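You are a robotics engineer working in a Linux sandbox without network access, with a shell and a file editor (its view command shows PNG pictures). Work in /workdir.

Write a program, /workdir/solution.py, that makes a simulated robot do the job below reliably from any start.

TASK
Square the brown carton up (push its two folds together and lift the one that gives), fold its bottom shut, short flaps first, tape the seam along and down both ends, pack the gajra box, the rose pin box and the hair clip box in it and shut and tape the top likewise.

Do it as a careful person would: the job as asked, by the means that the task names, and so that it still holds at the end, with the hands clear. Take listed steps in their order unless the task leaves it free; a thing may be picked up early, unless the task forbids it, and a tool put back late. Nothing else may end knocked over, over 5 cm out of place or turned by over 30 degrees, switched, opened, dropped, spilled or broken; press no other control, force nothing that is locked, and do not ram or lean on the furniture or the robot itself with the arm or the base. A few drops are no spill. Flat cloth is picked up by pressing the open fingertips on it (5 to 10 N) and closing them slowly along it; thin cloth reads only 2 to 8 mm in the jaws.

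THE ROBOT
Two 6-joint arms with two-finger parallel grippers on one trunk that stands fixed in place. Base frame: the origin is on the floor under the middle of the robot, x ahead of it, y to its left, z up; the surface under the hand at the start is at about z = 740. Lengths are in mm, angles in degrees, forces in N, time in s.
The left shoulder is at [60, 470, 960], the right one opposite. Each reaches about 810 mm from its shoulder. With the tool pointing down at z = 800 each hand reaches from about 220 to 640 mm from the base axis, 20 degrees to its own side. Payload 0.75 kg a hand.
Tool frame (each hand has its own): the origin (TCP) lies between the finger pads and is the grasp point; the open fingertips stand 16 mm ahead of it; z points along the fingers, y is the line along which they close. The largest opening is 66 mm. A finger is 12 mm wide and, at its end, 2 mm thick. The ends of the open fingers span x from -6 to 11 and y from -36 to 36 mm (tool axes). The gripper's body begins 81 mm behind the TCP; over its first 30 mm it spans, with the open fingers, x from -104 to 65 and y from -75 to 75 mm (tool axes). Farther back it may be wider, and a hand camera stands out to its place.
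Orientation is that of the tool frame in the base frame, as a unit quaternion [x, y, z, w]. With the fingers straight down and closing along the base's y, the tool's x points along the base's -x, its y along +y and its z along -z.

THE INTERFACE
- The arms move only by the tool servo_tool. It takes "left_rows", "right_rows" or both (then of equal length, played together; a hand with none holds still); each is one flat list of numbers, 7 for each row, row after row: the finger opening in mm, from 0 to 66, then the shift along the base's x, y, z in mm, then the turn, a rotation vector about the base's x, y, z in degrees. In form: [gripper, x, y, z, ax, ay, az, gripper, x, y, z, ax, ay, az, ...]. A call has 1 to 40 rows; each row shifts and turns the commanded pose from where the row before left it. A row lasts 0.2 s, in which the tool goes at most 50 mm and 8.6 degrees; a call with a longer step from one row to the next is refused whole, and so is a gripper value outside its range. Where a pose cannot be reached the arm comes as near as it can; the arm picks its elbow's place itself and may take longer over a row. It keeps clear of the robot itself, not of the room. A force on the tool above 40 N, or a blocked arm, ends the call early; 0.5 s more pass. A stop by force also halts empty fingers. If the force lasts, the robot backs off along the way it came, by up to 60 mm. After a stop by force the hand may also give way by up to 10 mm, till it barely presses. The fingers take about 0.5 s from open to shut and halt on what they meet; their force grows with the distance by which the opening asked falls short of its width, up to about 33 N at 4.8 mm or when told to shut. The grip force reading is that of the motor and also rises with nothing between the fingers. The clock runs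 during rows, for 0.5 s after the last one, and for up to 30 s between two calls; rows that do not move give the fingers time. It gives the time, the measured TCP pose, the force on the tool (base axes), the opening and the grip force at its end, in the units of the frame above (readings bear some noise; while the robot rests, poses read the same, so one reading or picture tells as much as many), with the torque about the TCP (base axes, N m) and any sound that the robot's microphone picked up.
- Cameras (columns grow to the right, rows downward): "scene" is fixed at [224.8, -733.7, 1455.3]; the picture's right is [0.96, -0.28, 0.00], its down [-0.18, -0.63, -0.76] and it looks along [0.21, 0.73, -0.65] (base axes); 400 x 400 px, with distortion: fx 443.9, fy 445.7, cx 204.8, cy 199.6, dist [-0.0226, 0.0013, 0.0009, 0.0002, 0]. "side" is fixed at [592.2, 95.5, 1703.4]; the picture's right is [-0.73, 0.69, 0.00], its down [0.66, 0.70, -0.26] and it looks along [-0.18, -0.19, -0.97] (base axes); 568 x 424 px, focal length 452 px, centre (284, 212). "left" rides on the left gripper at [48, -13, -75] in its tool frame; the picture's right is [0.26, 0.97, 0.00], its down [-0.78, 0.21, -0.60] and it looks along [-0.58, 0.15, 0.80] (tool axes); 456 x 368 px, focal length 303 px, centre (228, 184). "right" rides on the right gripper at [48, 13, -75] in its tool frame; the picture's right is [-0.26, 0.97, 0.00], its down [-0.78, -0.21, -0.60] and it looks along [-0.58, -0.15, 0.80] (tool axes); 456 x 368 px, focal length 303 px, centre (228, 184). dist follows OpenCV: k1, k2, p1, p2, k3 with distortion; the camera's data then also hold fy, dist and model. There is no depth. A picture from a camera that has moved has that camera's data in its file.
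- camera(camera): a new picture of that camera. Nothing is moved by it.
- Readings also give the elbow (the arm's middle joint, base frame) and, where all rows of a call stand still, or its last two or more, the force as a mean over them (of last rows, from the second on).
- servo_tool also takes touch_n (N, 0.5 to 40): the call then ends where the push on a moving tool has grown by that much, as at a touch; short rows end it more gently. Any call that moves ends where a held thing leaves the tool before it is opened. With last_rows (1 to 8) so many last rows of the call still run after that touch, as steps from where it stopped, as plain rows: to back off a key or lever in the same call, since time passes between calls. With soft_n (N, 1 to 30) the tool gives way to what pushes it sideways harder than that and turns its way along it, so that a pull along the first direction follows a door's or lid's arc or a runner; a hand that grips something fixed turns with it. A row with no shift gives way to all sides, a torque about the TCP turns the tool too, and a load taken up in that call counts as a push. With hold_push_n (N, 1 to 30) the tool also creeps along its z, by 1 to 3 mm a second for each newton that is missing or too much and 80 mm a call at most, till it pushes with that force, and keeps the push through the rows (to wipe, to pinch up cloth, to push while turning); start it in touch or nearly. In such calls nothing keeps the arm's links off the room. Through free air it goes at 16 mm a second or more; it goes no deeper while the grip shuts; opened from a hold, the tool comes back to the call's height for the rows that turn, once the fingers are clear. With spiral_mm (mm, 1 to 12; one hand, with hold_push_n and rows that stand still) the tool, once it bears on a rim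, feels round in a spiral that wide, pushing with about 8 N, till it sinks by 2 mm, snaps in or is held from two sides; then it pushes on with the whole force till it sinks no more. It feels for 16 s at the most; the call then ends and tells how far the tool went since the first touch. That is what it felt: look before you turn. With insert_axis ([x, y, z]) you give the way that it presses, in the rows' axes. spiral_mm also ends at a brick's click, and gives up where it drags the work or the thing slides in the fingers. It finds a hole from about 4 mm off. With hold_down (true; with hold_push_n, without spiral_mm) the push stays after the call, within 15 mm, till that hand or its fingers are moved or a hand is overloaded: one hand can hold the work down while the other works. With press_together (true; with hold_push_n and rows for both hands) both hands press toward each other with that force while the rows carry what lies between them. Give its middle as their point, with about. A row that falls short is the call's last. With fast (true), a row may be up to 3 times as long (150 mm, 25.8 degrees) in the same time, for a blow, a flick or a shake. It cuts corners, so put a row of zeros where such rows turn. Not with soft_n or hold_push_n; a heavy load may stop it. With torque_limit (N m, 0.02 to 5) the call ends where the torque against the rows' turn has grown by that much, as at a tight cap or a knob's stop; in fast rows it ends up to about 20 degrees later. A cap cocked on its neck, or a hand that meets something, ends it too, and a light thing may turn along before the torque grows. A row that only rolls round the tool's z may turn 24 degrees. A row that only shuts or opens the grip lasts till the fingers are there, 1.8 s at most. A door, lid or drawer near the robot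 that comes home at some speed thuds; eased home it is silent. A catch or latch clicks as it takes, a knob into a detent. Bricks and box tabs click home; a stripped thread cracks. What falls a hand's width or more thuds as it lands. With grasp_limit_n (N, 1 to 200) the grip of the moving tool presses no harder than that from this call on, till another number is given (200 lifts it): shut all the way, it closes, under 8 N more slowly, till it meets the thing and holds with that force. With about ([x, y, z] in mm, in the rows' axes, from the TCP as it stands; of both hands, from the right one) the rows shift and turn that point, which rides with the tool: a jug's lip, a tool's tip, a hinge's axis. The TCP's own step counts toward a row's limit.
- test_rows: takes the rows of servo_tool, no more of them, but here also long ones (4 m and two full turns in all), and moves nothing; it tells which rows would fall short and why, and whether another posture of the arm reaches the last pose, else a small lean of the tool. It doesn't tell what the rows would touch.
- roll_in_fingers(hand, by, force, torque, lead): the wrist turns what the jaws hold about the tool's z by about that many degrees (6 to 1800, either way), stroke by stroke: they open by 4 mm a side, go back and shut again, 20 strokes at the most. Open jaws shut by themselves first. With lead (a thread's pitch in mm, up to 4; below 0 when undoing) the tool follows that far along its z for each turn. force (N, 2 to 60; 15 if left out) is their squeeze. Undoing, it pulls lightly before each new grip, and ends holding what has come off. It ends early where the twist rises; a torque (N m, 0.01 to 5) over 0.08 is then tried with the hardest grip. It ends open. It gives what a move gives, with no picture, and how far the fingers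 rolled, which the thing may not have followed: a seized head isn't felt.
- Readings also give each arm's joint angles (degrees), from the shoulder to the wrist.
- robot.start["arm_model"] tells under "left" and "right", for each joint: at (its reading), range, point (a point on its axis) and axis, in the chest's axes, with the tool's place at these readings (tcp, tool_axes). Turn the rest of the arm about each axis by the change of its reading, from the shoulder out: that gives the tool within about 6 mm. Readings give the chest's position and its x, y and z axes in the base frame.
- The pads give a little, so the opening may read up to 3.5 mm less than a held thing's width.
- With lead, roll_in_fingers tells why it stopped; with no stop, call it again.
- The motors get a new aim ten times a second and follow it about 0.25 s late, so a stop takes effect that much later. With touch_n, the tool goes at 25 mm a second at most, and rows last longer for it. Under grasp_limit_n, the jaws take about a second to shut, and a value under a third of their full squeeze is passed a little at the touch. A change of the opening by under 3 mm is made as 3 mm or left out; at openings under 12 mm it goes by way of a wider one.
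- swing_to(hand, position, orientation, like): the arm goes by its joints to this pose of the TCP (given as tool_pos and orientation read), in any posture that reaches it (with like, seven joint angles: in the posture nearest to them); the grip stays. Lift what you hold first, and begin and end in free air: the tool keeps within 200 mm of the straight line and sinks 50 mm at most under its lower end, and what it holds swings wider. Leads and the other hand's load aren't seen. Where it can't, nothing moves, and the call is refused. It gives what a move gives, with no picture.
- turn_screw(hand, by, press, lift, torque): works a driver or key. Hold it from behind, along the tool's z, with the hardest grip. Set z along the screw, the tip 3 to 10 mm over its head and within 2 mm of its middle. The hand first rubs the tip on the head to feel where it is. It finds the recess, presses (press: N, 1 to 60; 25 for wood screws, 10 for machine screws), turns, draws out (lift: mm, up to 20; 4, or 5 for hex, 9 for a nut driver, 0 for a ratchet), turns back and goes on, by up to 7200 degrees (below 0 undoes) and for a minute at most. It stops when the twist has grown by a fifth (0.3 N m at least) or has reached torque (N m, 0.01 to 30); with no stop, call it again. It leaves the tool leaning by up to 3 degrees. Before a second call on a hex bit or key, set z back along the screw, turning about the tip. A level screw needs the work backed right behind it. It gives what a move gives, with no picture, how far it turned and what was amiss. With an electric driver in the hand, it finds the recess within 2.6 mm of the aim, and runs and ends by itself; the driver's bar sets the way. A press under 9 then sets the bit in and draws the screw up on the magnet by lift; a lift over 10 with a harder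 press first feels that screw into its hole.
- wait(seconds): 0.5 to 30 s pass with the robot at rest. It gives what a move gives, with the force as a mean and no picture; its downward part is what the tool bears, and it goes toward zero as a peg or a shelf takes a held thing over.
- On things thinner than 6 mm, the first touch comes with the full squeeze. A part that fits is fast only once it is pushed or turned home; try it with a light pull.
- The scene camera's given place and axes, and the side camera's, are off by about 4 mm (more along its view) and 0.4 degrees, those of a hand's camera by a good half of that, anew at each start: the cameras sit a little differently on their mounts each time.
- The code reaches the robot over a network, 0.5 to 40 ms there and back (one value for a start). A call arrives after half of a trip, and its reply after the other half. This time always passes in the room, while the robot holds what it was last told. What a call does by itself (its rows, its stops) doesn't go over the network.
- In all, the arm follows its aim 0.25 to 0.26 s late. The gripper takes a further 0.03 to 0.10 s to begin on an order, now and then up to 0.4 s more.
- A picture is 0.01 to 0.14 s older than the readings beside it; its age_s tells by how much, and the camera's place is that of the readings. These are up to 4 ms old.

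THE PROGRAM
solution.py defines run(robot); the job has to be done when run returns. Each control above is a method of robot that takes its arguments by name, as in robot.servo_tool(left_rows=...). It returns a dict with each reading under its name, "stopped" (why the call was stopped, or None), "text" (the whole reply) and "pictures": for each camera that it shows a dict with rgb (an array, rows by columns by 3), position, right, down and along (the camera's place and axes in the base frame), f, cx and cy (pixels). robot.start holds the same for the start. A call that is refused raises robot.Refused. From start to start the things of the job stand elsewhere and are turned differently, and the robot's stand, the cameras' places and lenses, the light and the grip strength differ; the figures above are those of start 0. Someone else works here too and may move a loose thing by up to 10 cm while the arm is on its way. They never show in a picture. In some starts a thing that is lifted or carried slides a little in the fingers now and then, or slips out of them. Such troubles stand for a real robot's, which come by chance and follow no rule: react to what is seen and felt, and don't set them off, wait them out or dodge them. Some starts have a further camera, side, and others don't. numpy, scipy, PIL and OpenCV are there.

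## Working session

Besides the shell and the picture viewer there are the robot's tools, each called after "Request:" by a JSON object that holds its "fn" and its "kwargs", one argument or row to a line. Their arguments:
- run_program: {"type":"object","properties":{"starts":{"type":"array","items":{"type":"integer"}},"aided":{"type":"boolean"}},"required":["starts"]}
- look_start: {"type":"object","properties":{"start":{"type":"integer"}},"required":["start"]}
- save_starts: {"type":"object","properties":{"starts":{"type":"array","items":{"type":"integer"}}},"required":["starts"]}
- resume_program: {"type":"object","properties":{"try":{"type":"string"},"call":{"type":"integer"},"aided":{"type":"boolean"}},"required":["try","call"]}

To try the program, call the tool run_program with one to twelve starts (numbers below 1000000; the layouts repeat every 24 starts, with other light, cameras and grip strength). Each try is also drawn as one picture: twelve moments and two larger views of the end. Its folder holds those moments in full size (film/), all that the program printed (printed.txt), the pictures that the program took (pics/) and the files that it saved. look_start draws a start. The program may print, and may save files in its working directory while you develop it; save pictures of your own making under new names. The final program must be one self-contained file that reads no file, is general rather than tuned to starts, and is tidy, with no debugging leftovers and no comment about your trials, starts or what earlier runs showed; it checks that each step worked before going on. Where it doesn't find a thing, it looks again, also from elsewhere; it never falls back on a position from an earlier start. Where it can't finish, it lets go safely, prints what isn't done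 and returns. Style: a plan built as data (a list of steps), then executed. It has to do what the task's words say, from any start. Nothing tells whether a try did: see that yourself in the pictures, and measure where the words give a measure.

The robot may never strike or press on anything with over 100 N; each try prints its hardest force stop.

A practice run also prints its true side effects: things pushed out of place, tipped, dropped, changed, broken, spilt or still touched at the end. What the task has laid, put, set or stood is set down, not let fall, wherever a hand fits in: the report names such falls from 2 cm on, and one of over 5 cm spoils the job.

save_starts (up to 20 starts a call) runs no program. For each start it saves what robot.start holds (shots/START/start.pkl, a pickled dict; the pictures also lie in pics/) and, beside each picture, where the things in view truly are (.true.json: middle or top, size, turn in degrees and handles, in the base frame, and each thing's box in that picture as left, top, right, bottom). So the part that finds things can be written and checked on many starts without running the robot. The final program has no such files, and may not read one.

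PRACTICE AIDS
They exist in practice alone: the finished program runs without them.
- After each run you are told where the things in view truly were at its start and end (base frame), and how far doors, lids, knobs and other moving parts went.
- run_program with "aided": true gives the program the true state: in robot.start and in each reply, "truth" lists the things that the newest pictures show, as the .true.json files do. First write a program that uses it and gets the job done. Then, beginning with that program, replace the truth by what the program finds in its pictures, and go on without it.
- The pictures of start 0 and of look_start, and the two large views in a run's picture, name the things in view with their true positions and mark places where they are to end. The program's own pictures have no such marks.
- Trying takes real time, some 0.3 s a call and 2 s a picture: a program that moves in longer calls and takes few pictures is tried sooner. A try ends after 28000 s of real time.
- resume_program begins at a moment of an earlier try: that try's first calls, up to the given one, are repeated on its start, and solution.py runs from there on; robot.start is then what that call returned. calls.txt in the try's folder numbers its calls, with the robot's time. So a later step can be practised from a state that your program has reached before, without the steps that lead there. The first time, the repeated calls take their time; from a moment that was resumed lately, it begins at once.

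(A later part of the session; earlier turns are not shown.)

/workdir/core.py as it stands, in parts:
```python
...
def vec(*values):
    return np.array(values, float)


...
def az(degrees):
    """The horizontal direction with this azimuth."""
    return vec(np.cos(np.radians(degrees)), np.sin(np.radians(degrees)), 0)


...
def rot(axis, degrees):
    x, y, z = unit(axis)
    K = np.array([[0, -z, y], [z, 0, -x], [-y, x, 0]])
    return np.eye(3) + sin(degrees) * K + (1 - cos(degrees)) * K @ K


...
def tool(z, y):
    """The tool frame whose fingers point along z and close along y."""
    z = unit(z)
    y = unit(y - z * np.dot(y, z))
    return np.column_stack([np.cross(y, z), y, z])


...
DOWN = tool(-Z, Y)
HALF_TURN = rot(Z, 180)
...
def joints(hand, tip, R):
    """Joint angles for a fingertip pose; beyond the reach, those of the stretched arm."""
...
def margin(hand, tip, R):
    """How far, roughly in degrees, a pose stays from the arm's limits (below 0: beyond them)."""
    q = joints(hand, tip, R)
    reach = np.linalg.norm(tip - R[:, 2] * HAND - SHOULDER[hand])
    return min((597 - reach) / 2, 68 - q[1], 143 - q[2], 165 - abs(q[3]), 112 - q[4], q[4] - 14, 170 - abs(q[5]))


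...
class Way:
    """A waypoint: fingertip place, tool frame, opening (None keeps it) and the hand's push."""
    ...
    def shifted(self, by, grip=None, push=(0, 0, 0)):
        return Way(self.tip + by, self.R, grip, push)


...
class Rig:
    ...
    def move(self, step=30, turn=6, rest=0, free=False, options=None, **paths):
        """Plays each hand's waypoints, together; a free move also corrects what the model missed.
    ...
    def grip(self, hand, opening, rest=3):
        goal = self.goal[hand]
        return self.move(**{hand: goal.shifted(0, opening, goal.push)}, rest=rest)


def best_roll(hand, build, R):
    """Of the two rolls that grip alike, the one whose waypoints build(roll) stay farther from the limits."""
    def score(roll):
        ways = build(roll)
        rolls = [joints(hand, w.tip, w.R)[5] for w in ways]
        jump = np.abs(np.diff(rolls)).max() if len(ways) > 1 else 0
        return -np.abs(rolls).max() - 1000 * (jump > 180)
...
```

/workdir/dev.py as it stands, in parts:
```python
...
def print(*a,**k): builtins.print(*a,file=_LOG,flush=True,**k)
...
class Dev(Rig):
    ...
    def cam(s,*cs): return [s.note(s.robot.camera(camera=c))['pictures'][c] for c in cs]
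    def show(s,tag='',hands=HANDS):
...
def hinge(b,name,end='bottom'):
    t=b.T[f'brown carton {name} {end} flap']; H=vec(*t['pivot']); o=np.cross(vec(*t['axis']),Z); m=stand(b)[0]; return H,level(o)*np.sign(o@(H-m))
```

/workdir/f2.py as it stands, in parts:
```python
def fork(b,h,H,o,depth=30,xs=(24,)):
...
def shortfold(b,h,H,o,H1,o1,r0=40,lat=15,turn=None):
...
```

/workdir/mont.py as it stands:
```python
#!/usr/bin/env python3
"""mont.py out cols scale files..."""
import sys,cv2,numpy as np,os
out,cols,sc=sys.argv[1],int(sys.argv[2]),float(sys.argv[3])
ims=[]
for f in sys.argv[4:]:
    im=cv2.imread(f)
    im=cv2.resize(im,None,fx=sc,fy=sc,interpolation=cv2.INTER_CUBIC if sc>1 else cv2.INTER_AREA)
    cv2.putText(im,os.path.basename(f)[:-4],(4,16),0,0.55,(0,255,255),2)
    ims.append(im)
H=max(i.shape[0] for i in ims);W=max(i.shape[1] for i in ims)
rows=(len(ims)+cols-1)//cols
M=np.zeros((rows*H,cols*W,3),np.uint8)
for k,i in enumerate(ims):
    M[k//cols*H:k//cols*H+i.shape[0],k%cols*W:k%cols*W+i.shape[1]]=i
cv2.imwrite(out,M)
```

```bash
cd /workdir; ls; cat core.py; cat dev.py; cat f2.py; cat e19.py
```

```text
core.py
dev.py
dry.py
dump.py
e1.py
e10.py
e10b.py
e11.py
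e12.py
e12b.py
e13.py
e14.py
e15.py
e16.py
e17.py
e18.py
e19.py
e2.py
e3.py
e4.py
e5.py
e6.py
e7.py
e8.py
e9.py
f2.py
flap.py
fric.py
fric2.py
gun.py
last.sh
lay.py
lib0.py
log.txt
mk.sh
mont.py
pics
res.py
runs
scan.py
shots
sil.py
solution.py
start0
v
vis.py
import numpy as np
from scipy.spatial.transform import Rotation

# ---------------------------------------------------------------- geometry

X, Y, Z = np.eye(3)
HANDS = ("left", "right")
TABLE = 740.0


def vec(*values):
    return np.array(values, float)


def unit(v):
    return np.asarray(v, float) / np.linalg.norm(v)


def level(v):
    """The horizontal direction of a vector."""
    return unit(vec(v[0], v[1], 0))


def az(degrees):
    """The horizontal direction with this azimuth."""
    return vec(np.cos(np.radians(degrees)), np.sin(np.radians(degrees)), 0)


def azimuth(v):
    return np.degrees(np.arctan2(v[1], v[0]))


def wrap(degrees, period=360):
    return (degrees + period / 2) % period - period / 2


def sin(degrees):
    return np.sin(np.radians(degrees))


def cos(degrees):
    return np.cos(np.radians(degrees))


def rmat(rotation_vector):
    return Rotation.from_rotvec(rotation_vector, degrees=True).as_matrix()


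def rvec(R):
    return Rotation.from_matrix(R).as_rotvec(degrees=True)


def rot(axis, degrees):
    x, y, z = unit(axis)
    K = np.array([[0, -z, y], [z, 0, -x], [-y, x, 0]])
    return np.eye(3) + sin(degrees) * K + (1 - cos(degrees)) * K @ K


def slerp(A, B, t):
    return rmat(rvec(B @ A.T) * t) @ A


def tool(z, y):
    """The tool frame whose fingers point along z and close along y."""
    z = unit(z)
    y = unit(y - z * np.dot(y, z))
    return np.column_stack([np.cross(y, z), y, z])


def leaning(d, tilt):
    """Fingers side by side, tilted from straight down toward the direction d."""
    return tool(unit(d) * sin(tilt) - Z * cos(tilt), np.cross(Z, d))


DOWN = tool(-Z, Y)
HALF_TURN = rot(Z, 180)

# ---------------------------------------------------------------- the arms

SHOULDER = {"left": vec(60, 470, 960), "right": vec(60, -470, 960)}
MIRROR = {"left": -1, "right": 1}
UPPER_ARM, FOREARM, HAND, TIP = vec(60, 0, 300), 300.0, 215.7, 16.0
FLANGE = np.array([[0, 0, 1], [0, 1, 0], [-1, 0, 0.0]])
STIFFNESS = vec(60, 250, 220, 30, 100, 30)  # N m per radian
FRICTION = vec(0.28, 0.57, 0.49, 0.11, 0.10, 0.27)  # degrees that a moving joint trails
SAG = vec(0, 1.0, 1.25, 7.0, 5.0, 0)  # degrees per metre of lever


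def chain(hand, q):
    """Fingertip place, tool frame, and each joint's place and axis at joint angles q."""
    s = MIRROR[hand]
    waist = rot(Z, s * q[0])
    elbow = SHOULDER[hand] + waist @ rot(Y, q[1]) @ UPPER_ARM
    fore = waist @ rot(Y, q[1] + q[2] - 90) @ rot(X, s * q[3])
    wrist = elbow + fore[:, 0] * FOREARM
    R = fore @ rot(Y, q[4]) @ rot(X, s * q[5]) @ FLANGE
    places = np.array([SHOULDER[hand], SHOULDER[hand], elbow, wrist, wrist, wrist])
    axes = np.array([s * Z, waist[:, 1], waist[:, 1], s * fore[:, 0], fore[:, 1], s * R[:, 2]])
    return wrist + R[:, 2] * HAND, R, places, axes


def joints(hand, tip, R):
    """Joint angles for a fingertip pose; beyond the reach, those of the stretched arm."""
    s = MIRROR[hand]
    w = tip - R[:, 2] * HAND - SHOULDER[hand]
    upper = np.linalg.norm(UPPER_ARM)
    d = min(np.linalg.norm(w), upper + FOREARM - 1)
    at_shoulder = np.degrees(np.arccos((upper**2 + d**2 - FOREARM**2) / (2 * upper * d)))
    at_elbow = np.degrees(np.arccos((upper**2 + FOREARM**2 - d**2) / (2 * upper * FOREARM)))
    crank = np.degrees(np.arctan2(UPPER_ARM[0], UPPER_ARM[2]))
    q2 = 90 - np.degrees(np.arctan2(w[2], np.hypot(w[0], w[1]))) - at_shoulder - crank
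    q3 = 180 - at_elbow + crank
    M = (rot(Z, azimuth(w)) @ rot(Y, q2 + q3 - 90)).T @ R @ FLANGE.T
    q4, q6 = np.degrees(np.arctan2([M[1, 0], M[0, 1]], [-M[2, 0], M[0, 2]]))
    return vec(s * azimuth(w), q2, q3, s * q4, np.degrees(np.arccos(np.clip(M[0, 0], -1, 1))), s * q6)


def margin(hand, tip, R):
    """How far, roughly in degrees, a pose stays from the arm's limits (below 0: beyond them)."""
    q = joints(hand, tip, R)
    reach = np.linalg.norm(tip - R[:, 2] * HAND - SHOULDER[hand])
    return min((597 - reach) / 2, 68 - q[1], 143 - q[2], 165 - abs(q[3]), 112 - q[4], q[4] - 14, 170 - abs(q[5]))


def give(hand, q, push):
    """Degrees by which the joints yield to the arm's weight and to the hand's push."""
    tip, R, places, axes = chain(hand, q)

    def lever(point, force):
        return np.sum(np.cross(point - places, force) * axes, axis=1) / 1000

    elbow, wrist = places[2], places[3]
    weight = (lever(wrist + R[:, 2] * 80, -Z) + lever((elbow + wrist) / 2, -Z) * vec(0, 1, 1, 0, 0, 0)
              + lever(elbow, -Z) * vec(0, 1.5, 0, 0, 0, 0))
    return SAG * weight - np.degrees(lever(tip, push) / STIFFNESS)


class Way:
    """A waypoint: fingertip place, tool frame, opening (None keeps it) and the hand's push."""

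    def __init__(self, tip, R, grip=None, push=(0, 0, 0)):
        self.tip, self.R, self.grip, self.push = np.asarray(tip, float), R, grip, np.asarray(push, float)

    def shifted(self, by, grip=None, push=(0, 0, 0)):
        return Way(self.tip + by, self.R, grip, push)


class Trouble(Exception):
    """A step did not work."""


class Rig:
    """Moves the fingertips along waypoints, making up for the joints' sag and friction."""

    def __init__(self, robot):
        self.robot = robot
        self.reading = robot.start
        self.sent, self.goal, self.aim, self.slack = {}, {}, {}, {}
        for hand in HANDS:
            tip, R = self.pose(hand)
            self.goal[hand] = Way(tip, R, 66.0)
            self.aim[hand] = joints(hand, tip, R) - give(hand, joints(hand, tip, R), np.zeros(3))
            self.slack[hand] = np.zeros(6)
            self.sent[hand] = (tip - R[:, 2] * TIP + Z * 8, DOWN)

    def note(self, reply):
        self.reading = reply
        return reply

    def pose(self, hand):
        R = Rotation.from_quat(self.reading[hand + "_orientation"]).as_matrix()
        return vec(*self.reading[hand + "_tool_pos"]) + R[:, 2] * TIP, R

    def force(self, hand):
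        return vec(*self.reading.get(hand + "_mean force", self.reading[hand + "_ft_force"]))

    def width(self, hand):
        return self.reading[hand + "_grip_width"]

    def command(self, hand, way):
        """The TCP pose to ask for so that the hand gets to this waypoint."""
        q = joints(hand, way.tip, way.R)
        aim = q - give(hand, q, way.push)
        self.slack[hand] = np.clip(self.slack[hand] + wrap(aim - self.aim[hand]) / 0.4, -1, 1)
        self.aim[hand] = aim
        extra = FRICTION * self.slack[hand] * (q[4] > 8)
        tip, R = chain(hand, aim + extra)[:2]
        return tip - R[:, 2] * TIP, R

    def rows(self, paths, step, turn):
        rows = {hand: [] for hand in paths}
        for i in range(max(map(len, paths.values()))):
            ends = {hand: path[min(i, len(path) - 1)] for hand, path in paths.items()}
            starts = dict(self.goal)
            count = 1 + int(max(max(np.linalg.norm(end.tip - starts[hand].tip) / step,
                                    np.linalg.norm(rvec(end.R @ starts[hand].R.T)) / turn)
                                for hand, end in ends.items()) - 1e-6)
            for t in np.arange(1, count + 1) / count:
                steps = {}
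                for hand, b in ends.items():
                    a = starts[hand]
                    self.goal[hand] = Way(a.tip + (b.tip - a.tip) * t, slerp(a.R, b.R, t),
                                          a.grip if b.grip is None else b.grip, a.push + (b.push - a.push) * t)
                    p, R = self.command(hand, self.goal[hand])
                    steps[hand] = np.r_[p - self.sent[hand][0], rvec(R @ self.sent[hand][1].T)]
                    self.sent[hand] = (p, R)
                parts = 1 + int(max(max(np.linalg.norm(s[:3]) / 48, np.linalg.norm(s[3:]) / 8.3) for s in steps.values()))
                for hand, s in steps.items():
                    rows[hand] += [[self.goal[hand].grip, *(s / parts)]] * parts
        return rows

    def move(self, step=30, turn=6, rest=0, free=False, options=None, **paths):
        """Plays each hand's waypoints, together; a free move also corrects what the model missed.
        Returns whether it ran to its end."""
        paths = {hand: path if isinstance(path, list) else [path] for hand, path in paths.items()}
        rows = self.rows(paths, step, turn)
        for hand in paths:
            rows[hand] += [[self.goal[hand].grip, 0, 0, 0, 0, 0, 0]] * rest
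        for first in range(0, len(rows[hand]), 40):
            calls = {hand + "_rows": [float(x) for row in rows[hand][first:first + 40] for x in row] for hand in paths}
            reply = self.note(self.robot.servo_tool(**calls, **(options or {})))
            if reply["stopped"] or any("out of reach" in key for key in reply):
                for hand in paths:
                    tip, R = self.pose(hand)
                    self.sent[hand] = (tip - R[:, 2] * TIP, R)
                    self.goal[hand] = Way(tip, R, self.goal[hand].grip)
                return False
        for hand in paths if free else ():
            (tip, R), goal, (p, S) = self.pose(hand), self.goal[hand], self.sent[hand]
            miss = tip - R[:, 2] * TIP - goal.tip + goal.R[:, 2] * TIP
            self.sent[hand] = (p + miss * free, S @ slerp(np.eye(3), goal.R.T @ R, free))
        return True

    def shift(self, hand, by, grip=None, **how):
        return self.move(**{hand: self.goal[hand].shifted(by, grip)}, **how)

    def grip(self, hand, opening, rest=3):
        goal = self.goal[hand]
        return self.move(**{hand: goal.shifted(0, opening, goal.push)}, rest=rest)


def best_roll(hand, build, R):
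    """Of the two rolls that grip alike, the one whose waypoints build(roll) stay farther from the limits."""
    def score(roll):
        ways = build(roll)
        rolls = [joints(hand, w.tip, w.R)[5] for w in ways]
        jump = np.abs(np.diff(rolls)).max() if len(ways) > 1 else 0
        return -np.abs(rolls).max() - 1000 * (jump > 180)
    return max((R, R @ HALF_TURN), key=score)

import pickle, builtins
np.set_printoptions(precision=1,suppress=True,linewidth=200)
_LOG=open('log.txt','a')
def print(*a,**k): builtins.print(*a,file=_LOG,flush=True,**k)
STATE=globals().get('STATE')
class Dev(Rig):
    def __init__(s,robot):
        s.T={}; s.log=[]; s.memo={}; Rig.__init__(s,robot); s.note(robot.start)
        if robot.start['time_s']>0:
            if STATE:
                st=pickle.loads(STATE); s.sent,s.aim,s.slack,s.memo=st['sent'],st['aim'],st['slack'],st['memo']; s.goal={h:Way(*v) for h,v in st['goal'].items()}
            else:
                for h in HANDS: s.sent[h]=(s.sent[h][0],s.pose(h)[1]); s.goal[h].grip=0. if s.width(h)<5 else s.width(h)
    def note(s,r):
        if 'left_tool_pos' in r: s.reading=r
        for t in r.get('truth',[]): s.T[t['name']]=t
        for k in r:
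            if 'out of reach' in k: print('   SHORT',k[:5],r[k][:110])
        if r.get('stopped'): print('   STOPPED',r['stopped'][:110])
        return r
    def move(s,**kw):
        for h in HANDS:
            if h in kw:
                ws=kw[h] if isinstance(kw[h],list) else [kw[h]]; w=min(ws,key=lambda w:margin(h,w.tip,w.R))
                if margin(h,w.tip,w.R)<0: print('   margin',h,w.tip.round(),joints(h,w.tip,w.R).round(),round(margin(h,w.tip,w.R)))
        ok=Rig.move(s,**kw); s.save(); return ok
    def save(s):
        st=pickle.dumps(dict(sent=s.sent,aim=s.aim,slack=s.slack,memo=s.memo,goal={h:(w.tip,w.R,w.grip,w.push) for h,w in s.goal.items()}))
        s.log.append((st,{k:v for k,v in s.reading.items() if k not in('text','pictures','arm_model')},dict(s.T))); pickle.dump(s.log,open('data.pkl','wb'))
    def cam(s,*cs): return [s.note(s.robot.camera(camera=c))['pictures'][c] for c in cs]
    def show(s,tag='',hands=HANDS):
        o=f"[{s.reading['time_s']:.0f}] {tag}:"
        for h in hands:
            p,R=s.pose(h); o+=f" {h[0].upper()}{p.round().astype(int)} e{(p-s.goal[h].tip).round().astype(int)} F{s.force(h).round().astype(int)} g{s.width(h):.0f}"
        for n,t in sorted(s.T.items()):
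            if 'now' in t and abs(t['now'])>=2.5 and 'carton' in n and 'back wall' not in n and 'right wall' not in n: o+=' '+''.join(w[0] for w in n.split()[2:]).upper()[:2]+f"={t['now']:.0f}"
        t=s.T.get('brown carton')
        if t: o+=f" root{[int(c) for c in t['centre']]} {t['yaw']:.0f}/{t['tilt']}"
        print(o.replace('[ ','[').replace('  ',' ').replace('  ',' '))
def stand(b):
    t=b.T['brown carton']; e=az(t['yaw']+180); w=b.T['brown carton left wall']; a=w['now']; f=vec(*t['centre']); f[2]=740
    n=np.cross(e,Z); n*=np.sign(np.dot(vec(*w['centre'])-f,n)); s=-e*cos(a)+n*sin(a)
    return f+n*1.75+s*70,e,s,a
def hinge(b,name,end='bottom'):
    t=b.T[f'brown carton {name} {end} flap']; H=vec(*t['pivot']); o=np.cross(vec(*t['axis']),Z); m=stand(b)[0]; return H,level(o)*np.sign(o@(H-m))

def fork(b,h,H,o,depth=30,xs=(24,)):
    R=best_roll(h,lambda R:[Way(H,R)],tool(-Z,o)); H=H-R[:,0]*15
    b.move(**{h:[Way(H-o*11+Z*85,R,52),Way(H-o*11+Z*55,R,52)]},free=.7,rest=1)
    b.move(**{h:Way(H-o*11-Z*depth,R,52)},step=8,rest=1); b.show('forked',[h])
    for x in xs:
        b.move(**{h:Way(H-o*(x-3.5)/2-Z*depth,R,x+3.5)},rest=4); b.show(f'squeezed {x}',[h])
        b.move(**{h:Way(H-o*11-Z*depth,R,52)},rest=2); b.move(**{h:Way(H-o*11+Z*55,R,52)},step=12,rest=1); b.show('out',[h])
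        if x!=xs[-1]: b.move(**{h:Way(H-o*11-Z*depth,R,52)},step=8,rest=1)
    b.shift(h,Z*40)
def shortfold(b,h,H,o,H1,o1,r0=40,lat=15,turn=None):
    turn=wrap(azimuth(o1)-azimuth(o)) if turn is None else turn
    m0,m1=H-o*100,H1-o1*100
    def drag(R,g=0): return [Way(m0+(m1-m0)*f+rot(Z,turn*f)@(o*101.75-R[:,0]*lat)+Z*r0,rot(Z,turn*f)@R,g) for f in np.linspace(0,1,int(abs(turn)//15)+2)]
    R=best_roll(h,drag,tool(-Z,o)); w=drag(R,55)[0]
    b.move(**{h:[w.shifted(Z*75,55),w.shifted(Z*50)]},free=.7,rest=1); b.move(**{h:w},step=12); b.grip(h,0); b.show('pinch',[h])
    b.move(**{h:drag(R)},step=15,rest=1); b.show('turned',[h])
    R0=rot(Z,turn)@R; H=H1-R0[:,0]*lat; o=o1; ax=np.cross(o,Z)
    def fp(A,r,T,w,g=None):
        K=rot(ax,A); Kt=rot(ax,T); return Way(H+K@(Z*r+o*3.5)-Kt@o*w/2,Kt@R0,w if g is None else g)
    for st in ([(15,r0,15,3.5,0),(30,r0,30,3.5,0),(45,r0,45,3.5,0),(60,r0,60,3.5,0)],[(62,r0,58,14),(64,r0,56,18),(66,r0,52,26),(68,r0-1,48,34),(70,r0-2,42,44)],[(80,35,25,44),(90,33,10,44)],[(105,33,0,44),(120,36,0,44),(135,42,0,44)]):
        b.move(**{h:[fp(*a) for a in st]},step=4,turn=4,rest=1); b.show(f'fold {st[-1][0]}',[h])
    b.move(**{h:[fp(90,36,0,44),fp(50,75,0,44),fp(20,115,0,44)]},step=10); b.show('off',[h])
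def run(robot):
    b=Dev(robot); b.cam('side')
    b.move(right=b.goal['right'].shifted(vec(20,-30,20)),left=Way(vec(330,260,980),DOWN),free=1,rest=1)
    fork(b,'right',*hinge(b,'left'),xs=(34,24,16)); b.cam('side')
    H,o=hinge(b,'right'); o1=az(115)
    shortfold(b,'right',H,o,vec(350,-100,898)+o1*100,o1,turn=-wrap(azimuth(o)-115)%360-360); b.cam('side')
```

```bash
cd /workdir; cat res.py; cat dry.py; cat last.sh; cat mk.sh
```

```text
#!/usr/bin/env python3
"""res.py RUN[_startN] TIME|-1 files... : solution.py resuming from that moment; prints the call number"""
import sys,pickle,glob
r=sys.argv[1]; d=glob.glob(f'runs/{int(r.split("_")[0]):03d}_'+(r.split('_')[1] if '_' in r else '*'))[0]; L=pickle.load(open(d+'/data.pkl','rb')); t=float(sys.argv[2])
e=L[-1] if t<0 else min(L,key=lambda e:abs(e[1]['time_s']-t)); t=e[1]['time_s']
calls=[l.split() for l in open(d+'/calls.txt') if l[0].isdigit()]; c=[int(l[0]) for l in calls if abs(float(l[1])-t)<.06 and l[3]=='servo_tool'][-1]
src=(f'STATE={e[0]!r}\n' if isinstance(e[0],bytes) else '')+''.join(open(f).read() for f in sys.argv[3:]); open('solution.py','w').write(src)
print('try',d[5:],'call',c,'time',t)
#!/usr/bin/env python3
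"""dry.py RUN TIME: run solution.py on an ideal arm with frozen truth; report poses out of reach"""
import sys,pickle,glob,os,builtins,numpy as np
r=sys.argv[1]; d=glob.glob(f'runs/{int(r.split("_")[0]):03d}_'+(r.split('_')[1] if '_' in r else '*'))[0]; L=pickle.load(open(d+'/data.pkl','rb')); t=float(sys.argv[2]) if len(sys.argv)>2 else -1
k=len(L)-1 if t<0 else min(range(len(L)),key=lambda i:abs(L[i][1]['time_s']-t)); T={}
for e in L[:k+1]:
    for t in e[1].get('truth',[]): T[t['name']]=t
src=open('solution.py').read(); os.chdir('/tmp'); G={}; exec(src,G); G['print']=lambda *a,**k:builtins.print(*a) if 'margin' in str(a[0]) else None
Rot,rmat=G['Rotation'],G['rmat']
class Fake:
    def __init__(s): s.start=dict(L[k][1],truth=list(T.values()),pictures={},text=''); s.st=dict(s.start); s.n=0
    def camera(s,camera): s.n+=1; return dict(truth=list(T.values()),pictures={camera:None})
    def wait(s,seconds): s.n+=1; return s.st
    def servo_tool(s,**kw):
        s.n+=1; st=dict(s.st)
        for h in('left','right'):
            p=np.array(st[h+'_tool_pos']); R=Rot.from_quat(st[h+'_orientation']).as_matrix(); bad=None; q0=G['joints'](h,p+R[:,2]*16,R)
            for row in np.reshape(kw.get(h+'_rows',[]),(-1,7)):
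                assert np.linalg.norm(row[1:4])<=50 and np.linalg.norm(row[4:])<=8.6 and 0<=row[0]<=66,row
                p=p+row[1:4]; R=rmat(row[4:])@R; q=G['joints'](h,p+R[:,2]*16,R)
                if G['margin'](h,p+R[:,2]*16,R)<-3 or abs(q-q0).max()>35: bad=(p.round(),q.round())
                q0=q
            if bad: builtins.print('call',s.n,h,*bad)
            st[h+'_tool_pos']=list(p); st[h+'_orientation']=list(Rot.from_matrix(R).as_quat())
        st['stopped']=None; s.st=st; return st
f=Fake(); G['run'](f); builtins.print('dry ok',f.n,'calls')
#!/bin/bash
# last.sh [cols scale]: print log of newest run and montage its pictures
d=$(ls -d runs/* | tail -1); echo $d; cat $d/log.txt | sed -E "s/ L \[[^]]*\] e\[[^]]*\] F\[[^]]*\] g[0-9]+/${L:-&}/" | cut -c1-${W:-200} | tail -${N:-80}
./mont.py v/a.png ${1:-3} ${2:-1.0} $(ls $d/pics/*.png | grep -v /000_ | tail -${3:-12}) 2>/dev/null
#!/bin/bash
cat "$@" > /workdir/solution.py
```

```bash
cd /workdir; cat > sc2.py <<'E'
exec(open('core.py').read())
def ways(H,o,R0,r0=40,lat=15):
    H=H-R0[:,0]*lat; ax=np.cross(o,Z)
    def fp(A,r,T,w):
        K=rot(ax,A); Kt=rot(ax,T); return Way(H+K@(Z*r+o*3.5)-Kt@o*w/2,Kt@R0,w)
    return [fp(*a) for a in [(0,110,0,3),(0,r0,0,3),(15,r0,15,3.5),(30,r0,30,3.5),(45,r0,45,3.5),(60,r0,60,3.5),(70,38,42,44),(90,33,10,44),(135,42,0,44)]]
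for h,c in [('right',(368,-125)),('right',(340,-60)),('right',(340,0)),('right',(400,-200)),('left',(340,0))]:
  print(h,c)
  for a in range(-180,180,15):
    o=az(a); H=vec(*c,898)+o*100; out=[]
    for R in (tool(-Z,o),tool(-Z,-o)):
        W=ways(H,o,R); q=np.array([joints(h,w.tip,w.R) for w in W]); out.append(f"{min(margin(h,w.tip,w.R) for w in W):.0f}"+('j' if abs(np.diff(q,axis=0)).max()>100 else ''))
    print(f"{a}:{'/'.join(out)}",end='  ')
  print()
E
python3 sc2.py; cat flap.py | head -80; cat runs/038*/log.txt | cut -c1-200
```

```text
right (368, -125)
-180:-9/-7  -165:-19/-17  -150:-27/-25  -135:-30/-30  -120:-28/-29  -105:-21/-23  -90:-12/-13  -75:-1/-2  -60:-4/9  -45:-7j/18  -30:-7j/13  -15:0j/3  0:-9j/-5  15:-4j/-10  30:-9j/-13  45:-13j/-13j  60:-13/-11j  75:-12/-6j  90:-7/-9j  105:-0/-4j  120:8/-7j  135:17/-9j  150:15/-9j  165:3/4  
right (340, -60)
-180:-10/-6  -165:-26/-20  -150:-34/-35  -135:-39/-40  -120:-41/-41  -105:-38/-37  -90:-26/-29  -75:-12/-16  -60:1/-1  -45:-9j/12  -30:-8j/3  -15:-4j/-7  0:-8j/-16  15:-15j/-23  30:-22j/-27  45:-27j/-29  60:-29j/-28j  75:-28/-24j  90:-25/-18j  105:-19/-10j  120:-11/-3j  135:-2/-9j  150:10/-9j  165:5/-2  
right (340, 0)
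-180:-18/-15  -165:-27/-25  -150:-34/-33  -135:-38/-39  -120:-40/-40  -105:-38/-37  -90:-32/-33  -75:-24/-26  -60:-14/-17  -45:-6/-5  -30:-10j/-17  -15:-15j/-28  0:-26j/-37  15:-36j/-45  30:-44j/-50  45:-49j/-52  60:-52j/-52j  75:-52/-49j  90:-49/-43j  105:-44/-35j  120:-36/-25j  135:-27/-14j  150:-15/-9j  165:-6/-5  
right (400, -200)
-180:-10/-9  -165:-17/-17  -150:-21/-21  -135:-21/-22  -120:-17/-18  -105:-10/-11  -90:-1/-2  -75:0/8  -60:-8j/19  -45:-7j/20  -30:-6j/17  -15:-3j/10  0:-10j/4  15:5j/1  30:-3j/-1j  45:-2j/-4j  60:0/4j  75:4/-9j  90:10/-4j  105:16/-4j  120:20/-5j  135:21/-9j  150:9/-2  165:-1/0  
left (340, 0)
-180:-15/-18  -165:-5/-6  -150:-9j/-15  -135:-14j/-27  -120:-25j/-36  -105:-35j/-44  -90:-43j/-49  -75:-49j/-52  -60:-52j/-52j  -45:-52/-49j  -30:-50/-44j  -15:-45/-36j  0:-37/-26j  15:-28/-15j  30:-17/-10j  45:-5/-6  60:-17/-14  75:-26/-24  90:-33/-32  105:-37/-38  120:-40/-40  135:-39/-38  150:-33/-34  165:-25/-27  
def other(h): return 'left' if h=='right' else 'right'
def prod(h,o,t,at,skew=15):
    side=Y if h=='left' else -Y
    a=np.degrees(np.arcsin(np.cross(o,side)[2])); o=rot(Z,np.clip(a,-skew,skew)*(1 if o[0]>0 else -.9))@o
    z=-Z*np.cos(np.radians(t))-o*np.sin(np.radians(t))
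    R=tool(z,o)
    return pick(h,at,[R])
def foldpair(b,m,outs,hw,zh,end,F0=4,tilt=52):
    Rs={h:inward(-outs[h],tilt) for h in HANDS}
    def fp(h,A,F=0,off=0,r=47):
        o=outs[h]; a=np.radians(A); n=o*np.cos(a)+Z*np.sin(a)
        return PT(h,m+o*hw+Z*zh+r*(Z*np.cos(a)-o*np.sin(a))+(7+off)*n,Rs[h],66,-n*F)
    def stop(h,F=0,off=0): o=outs[h]; return PT(h,m+o*(hw+7+off)+Z*(zh-14),Rs[h],66,-o*F)
    print([ik(h,*fp(h,0,0,30)[:2]) for h in HANDS])
    b.play({h:[fp(h,0,0,22,95)] for h in HANDS})
    for h in ('right','left'):
        k=other(h)
        b.play({h:[fp(h,0,0,18)],k:[stop(k,0,18)]},still=1)
        b.play({h:[fp(h,0,0)],k:[stop(k,0)]},step=8,still=1); b.carton()
        for AA in ([0,10,20],[30,45],[60,75],[90,end]):
            b.play({h:[fp(h,A,F0) for A in AA],k:[stop(k,F0*max(0,np.cos(np.radians(A)))) for A in AA]},step=5,still=2); b.show(f'fold {AA[-1]}'); b.carton()
        b.cam('side')
        b.play({h:[fp(h,end,0,35),PT(h,m+outs[h]*(hw+30)+Z*(zh+40),Rs[h])],k:[stop(k,0,10),stop(k,0,18)]},step=15); b.carton()
    b.play({h:[fp(h,0,0,22,95)] for h in HANDS})
def turn(b,h,m,o,m2,deg,top=231):
    p=m+o*72+Z*(top-40); R=tool(-Z,o); R1=rot(Z,deg/2)@R; p1=(m+m2)/2+rot(Z,deg/2)@(p-m)
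    if not np.allclose(pick(h,p1,[R1]),R1): R=tool(-Z,-o)
    b.play({h:[PT(h,p+Z*65,R,50),PT(h,p,R,50)]},still=1); b.grip(h,0); b.carton()
    b.play({h:[PT(h,m+(m2-m)*f+rot(Z,deg*f)@(p-m)+Z*dz,rot(Z,deg*f)@R) for f,dz in((0,30),(.33,30),(.66,30),(1,30),(1,2))]},step=15,turn=6,still=2)
    b.grip(h,50,2); b.by(h,Z*75); b.carton()
def pinchfold(b,h,m,o,hw,zh,angles,r=34):
    H=m+o*hw+Z*zh; ax=np.cross(o,Z); R0=pick(h,H+Z*r,[tool(-Z,o)])
    def fp(A,rr=r,g=None): K=rot(ax,A); return PT(h,H+K@(Z*rr+o*1.75),K@R0,g)
    b.play({h:[fp(0,100,50),fp(0,r,50)]},step=15,still=2); b.grip(h,0); b.show('pinch'); b.carton()
    for A in angles:
        b.play({h:[fp(A-5),fp(A)]},step=6,turn=4,still=2); b.show(f'fold {A}'); b.carton()
    b.cam('side'); b.grip(h,25,2); b.play({h:[fp(A,95),fp(0,130)]},step=15); b.carton()
def holdat(b,P,nB,R0,n0,lift=22):
    """carry the pinched carton so that its held wall faces nB, fingertips at P"""
    p0=b.cmd['right'][0]+b.cmd['right'][1][:,2]*16; a0=b.nB; a1=nB; path=[]
    m0=p0-az(a0)*72; m1=P-az(a1)*72; n=int(abs(a1-a0)//20)+1
    for f in np.linspace(0,1,n+1):
        a=a0+(a1-a0)*f; path.append(PT('right',m0+(m1-m0)*f+az(a)*72+Z*lift,rot(Z,a-n0)@R0))
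    b.play({'right':path+[PT('right',P,rot(Z,a1-n0)@R0)]},step=15,turn=6,still=2); b.nB=nB; b.show('held'); b.carton()
def push(b,h,H,o,pre=45,end=104,r=48,tilt=50,F=4,stages=([0],[15,30],[45,60],[75,90]),skew=0):
    R=inward(rot(Z,skew)@-o,tilt)
    def fp(A,F=0,off=0,r=r):
        a=np.radians(A); n=o*np.cos(a)+Z*np.sin(a)
        return PT(h,H+r*(Z*np.cos(a)-o*np.sin(a))+(7+off)*n,R,0,-n*F)
    b.play({h:[fp(0,0,pre+30),fp(0,0,pre)]},still=1)
    for AA in (*stages,[end]):
        b.play({h:[fp(A,F) for A in AA]},step=6,still=2); b.show(f'fold {AA[-1]}'); b.carton()
    b.cam('side')
    b.play({h:[fp(90,0,20,r-10),PT(h,H+o*40+Z*50,R),PT(h,H+o*110+Z*70,R)]},step=15); b.carton()
def away(b,h):
    p,R=b.cmd[h]; d=unit((SH[h]-p)*[1,1,0]); b.play({h:[(p+Z*55,R),(p+Z*125,rot(np.cross(Z,d),15)@R)]},step=15)
def pinchfold(b,h,H,o,angles,r=40):
    ax=np.cross(o,Z); R0=pick(h,H+Z*r,[tool(-Z,o)])
    def fp(A,rr=r,g=None): K=rot(ax,A); return PT(h,H+K@(Z*rr+o*1.75),K@R0,g)
    b.play({h:[fp(0,105,50),fp(0,r,50)]},step=15,still=2); b.grip(h,0); b.show('pinch'); b.carton()
    for A in angles:
        b.play({h:[fp(A-5),fp(A)]},step=6,turn=4,still=2); b.show(f'fold {A}'); b.carton()
    b.cam('side'); b.grip(h,30,3); b.carton(); b.play({h:[fp(A-10,105)]},step=10); b.carton(); b.play({h:[fp(A-30,130)]}); b.carton()
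def press(b,h,H,o,AA,r=50):
    R=pick(h,H+Z*r,[tool(-Z,np.cross(Z,o))])
    def fp(A,F=0,off=0):
        a=np.radians(A); n=o*np.cos(a)+Z*np.sin(a)
        return PT(h,H+r*(Z*np.cos(a)-o*np.sin(a))+(5+off)*n,R,0,-n*F)
    p=fp(AA[0],0,15); b.play({h:[(p[0]+Z*60,*p[1:]),p]},still=2)
    for A in AA: b.play({h:[fp(A-5,3),fp(A,3)]},step=5,still=2); b.show(f'press {A}'); b.carton()
    b.cam('side'); b.by(h,Z*110,step=15); b.carton()
def shortflap(b,name):
    t=b.T[f'brown carton {name} bottom flap']; H=V(*t['pivot']); o=np.cross(V(*t['axis']),Z); m=stand(b)[0]; o=unit(o)*np.sign(o@(H-m)); return H,o
def shortfold(b,h,H,o,r0=40,lat=15):
    ax=np.cross(o,Z); R0=pick(h,H+Z*r0,[tool(-Z,o)]); H=H-R0[:,0]*lat
    def fp(A,r,T,w,g=None):
        K=rot(ax,A); Kt=rot(ax,T); return PT(h,H+K@(Z*r+o*3.5)-Kt@o*w/2,Kt@R0,w if g is None else g)
    b.play({h:[fp(0,100,0,3.5,55),fp(0,r0,0,3.5,55)]},step=15,still=2)
    dz=b.cmd[h][0][2]-b.pose(h)[0][2]; H=H+Z*dz; b.play({h:[fp(0,r0,0,3.5,55)]},still=1); b.grip(h,0); b.show('pinch'); b.carton()
    for st in ([(15,r0,15,3.5,0),(30,r0,30,3.5,0),(45,r0,45,3.5,0),(60,r0,60,3.5,0)],[(62,r0,58,14),(64,r0,56,18)],[(66,r0,52,26),(68,r0-1,48,34),(70,r0-2,42,44)],[(80,35,25,44),(90,33,10,44)],[(105,33,0,44),(120,36,0,44)],[(135,42,0,44)]):
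[279. -51. 898.] [-0.7  0.7 -0. ]
[228.2] pinch: L [ 385  236 1026] e[0 0 0] F[ 2 -1  0] g0 R [288 -40 956] e[ 0 -1  7] F[1 3 0] g2
    LBF=-5 LW=86 RW=86  root [320.0, -174.0, 857.0] yaw -37.0 tilt 90
[232.3] fold (60, 40, 60, 3.5): L [ 385  236 1026] e[0 0 0] F[ 2 -1  0] g0 R [323 -73 940] e[-1 -1 17] F[0 1 2] g3
    FBF=-3 LBF=52 LW=84 RW=84  root [309.0, -171.0, 857.0] yaw -35.0 tilt 90
[233.8] fold (64, 40, 56, 18): L [ 385  236 1026] e[0 0 0] F[ 2 -1  0] g0 R [322 -74 933] e[-6  2 17] F[-1  1  6] g19
    FBF=-2 LBF=49 LW=84 RW=84  root [310.0, -172.0, 856.0] yaw -35.0 tilt 90
[235.7] fold (70, 38, 42, 44): L [ 385  236 1026] e[0 0 0] F[ 2 -1  0] g0 R [325 -78 926] e[-10   3  19] F[-2  1  8] g46
    FBF=-2 FTF=2 LBF=48 LW=85 RW=85  root [311.0, -173.0, 856.0] yaw -35.0 tilt 90
[238.4] fold (90, 33, 10, 44): L [ 385  236 1026] e[0 0 0] F[ 2 -1  0] g0 R [325 -80 925] e[-6 -1 16] F[-1  0  6] g45
    BTF=2 FBF=-2 LBF=75 LW=87 RW=87  root [316.0, -175.0, 856.0] yaw -35.0 tilt 90
[240.6] fold (120, 36, 0, 44): L [ 385  236 1026] e[0 0 0] F[ 2 -1 -1] g0 R [326 -77 918] e[-3  1 23] F[ 0 -1  6] g44
    BTF=4 FBF=-2 LBF=92 LW=88 RW=88  root [320.0, -174.0, 856.0] yaw -35.0 tilt 90
[242.3] fold (135, 42, 0, 44): L [ 385  236 1026] e[0 0 0] F[2 0 0] g0 R [326 -76 906] e[-3  1 23] F[0 1 7] g44
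    BTF=4 FBF=-2 LBF=115 LW=89 RW=89  root [320.0, -174.0, 856.0] yaw -36.0 tilt 90
    FBF=-2 FTF=2 LBF=60 LW=86 RW=86  root [324.0, -182.0, 856.0] yaw -35.0 tilt 90
```

View /workdir/start0/pics/000_scene.png

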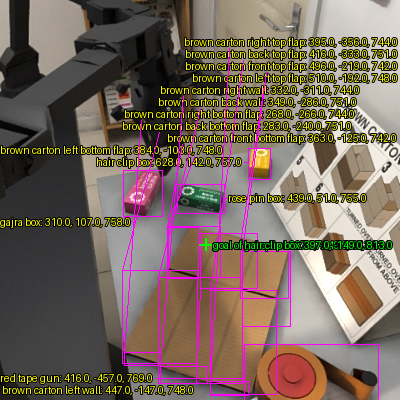

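```bash
cd /workdir; python3 - <<'E'
s=open('core.py').read()
i=s.index("    def score(roll):"); j=s.index("    return max((R, R @ HALF_TURN)")
s=s[:i]+"""    def score(roll):
        ways = build(roll)
        rolls = np.array([joints(hand, w.tip, w.R)[5] for w in ways])
        jumps = np.any(np.abs(np.diff(rolls)) > 180)
        return min(margin(hand, w.tip, w.R) for w in ways) - np.abs(rolls).max() / 20 - 100 * jumps
"""+s[j:]
open('core.py','w').write(s)
s=open('f2.py').read()
s=s[:s.index('def shortfold')]+'''def shortfold(b,h,H0,o,r0=40,lat=15,end=135):
    ax=np.cross(o,Z)
    def fp(R0,A,r,T,w,g=None):
        K=rot(ax,A); Kt=rot(ax,T); return Way(H0-R0[:,0]*lat+K@(Z*r+o*3.5)-Kt@o*w/2,Kt@R0,w if g is None else g)
    S=([(15,r0,15,3.5,0),(30,r0,30,3.5,0),(45,r0,45,3.5,0),(60,r0,60,3.5,0)],[(62,r0,58,14),(64,r0,56,18),(66,r0,52,26),(68,r0-1,48,34),(70,r0-2,42,44)],[(80,35,25,44),(90,33,10,44)],[(105,33,0,44),(120,36,0,44),(end,42,0,44)])
    R=best_roll(h,lambda R:[fp(R,*a) for st in S for a in st],tool(-Z,o)); w=fp(R,0,r0,0,3.5,55)
    b.move(**{h:[w.shifted(Z*75,55),w.shifted(Z*50)]},free=.7,rest=1); b.move(**{h:w},step=12); b.grip(h,0); b.show('pinch',[h])
    for st in S:
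        b.move(**{h:[fp(R,*a) for a in st]},step=4,turn=4,rest=1); b.show(f'fold {st[-1][0]}',[h])
    b.move(**{h:[fp(R,*a) for a in [(90,36,0,44),(50,75,0,44),(20,115,0,44)]]},step=10); b.show('off',[h])
'''
open('f2.py','w').write(s)
open('e19.py','w').write('''
def run(robot):
    b=Dev(robot); b.cam('side')
    b.move(right=b.goal['right'].shifted(vec(20,-30,20)),left=Way(vec(330,260,980),DOWN),free=1,rest=1)
    fork(b,'right',*hinge(b,'left'),xs=(34,24,16)); b.cam('side')
    shortfold(b,'right',*hinge(b,'right')); b.cam('side')
    fork(b,'right',*hinge(b,'right'),xs=(20,)); b.cam('side','scene')
''')
E
./res.py 38 -1 core.py dev.py f2.py e19.py; ./dry.py 38
```

```text
try 038_start12 call 75 time 246.2
dry ok 34 calls
```

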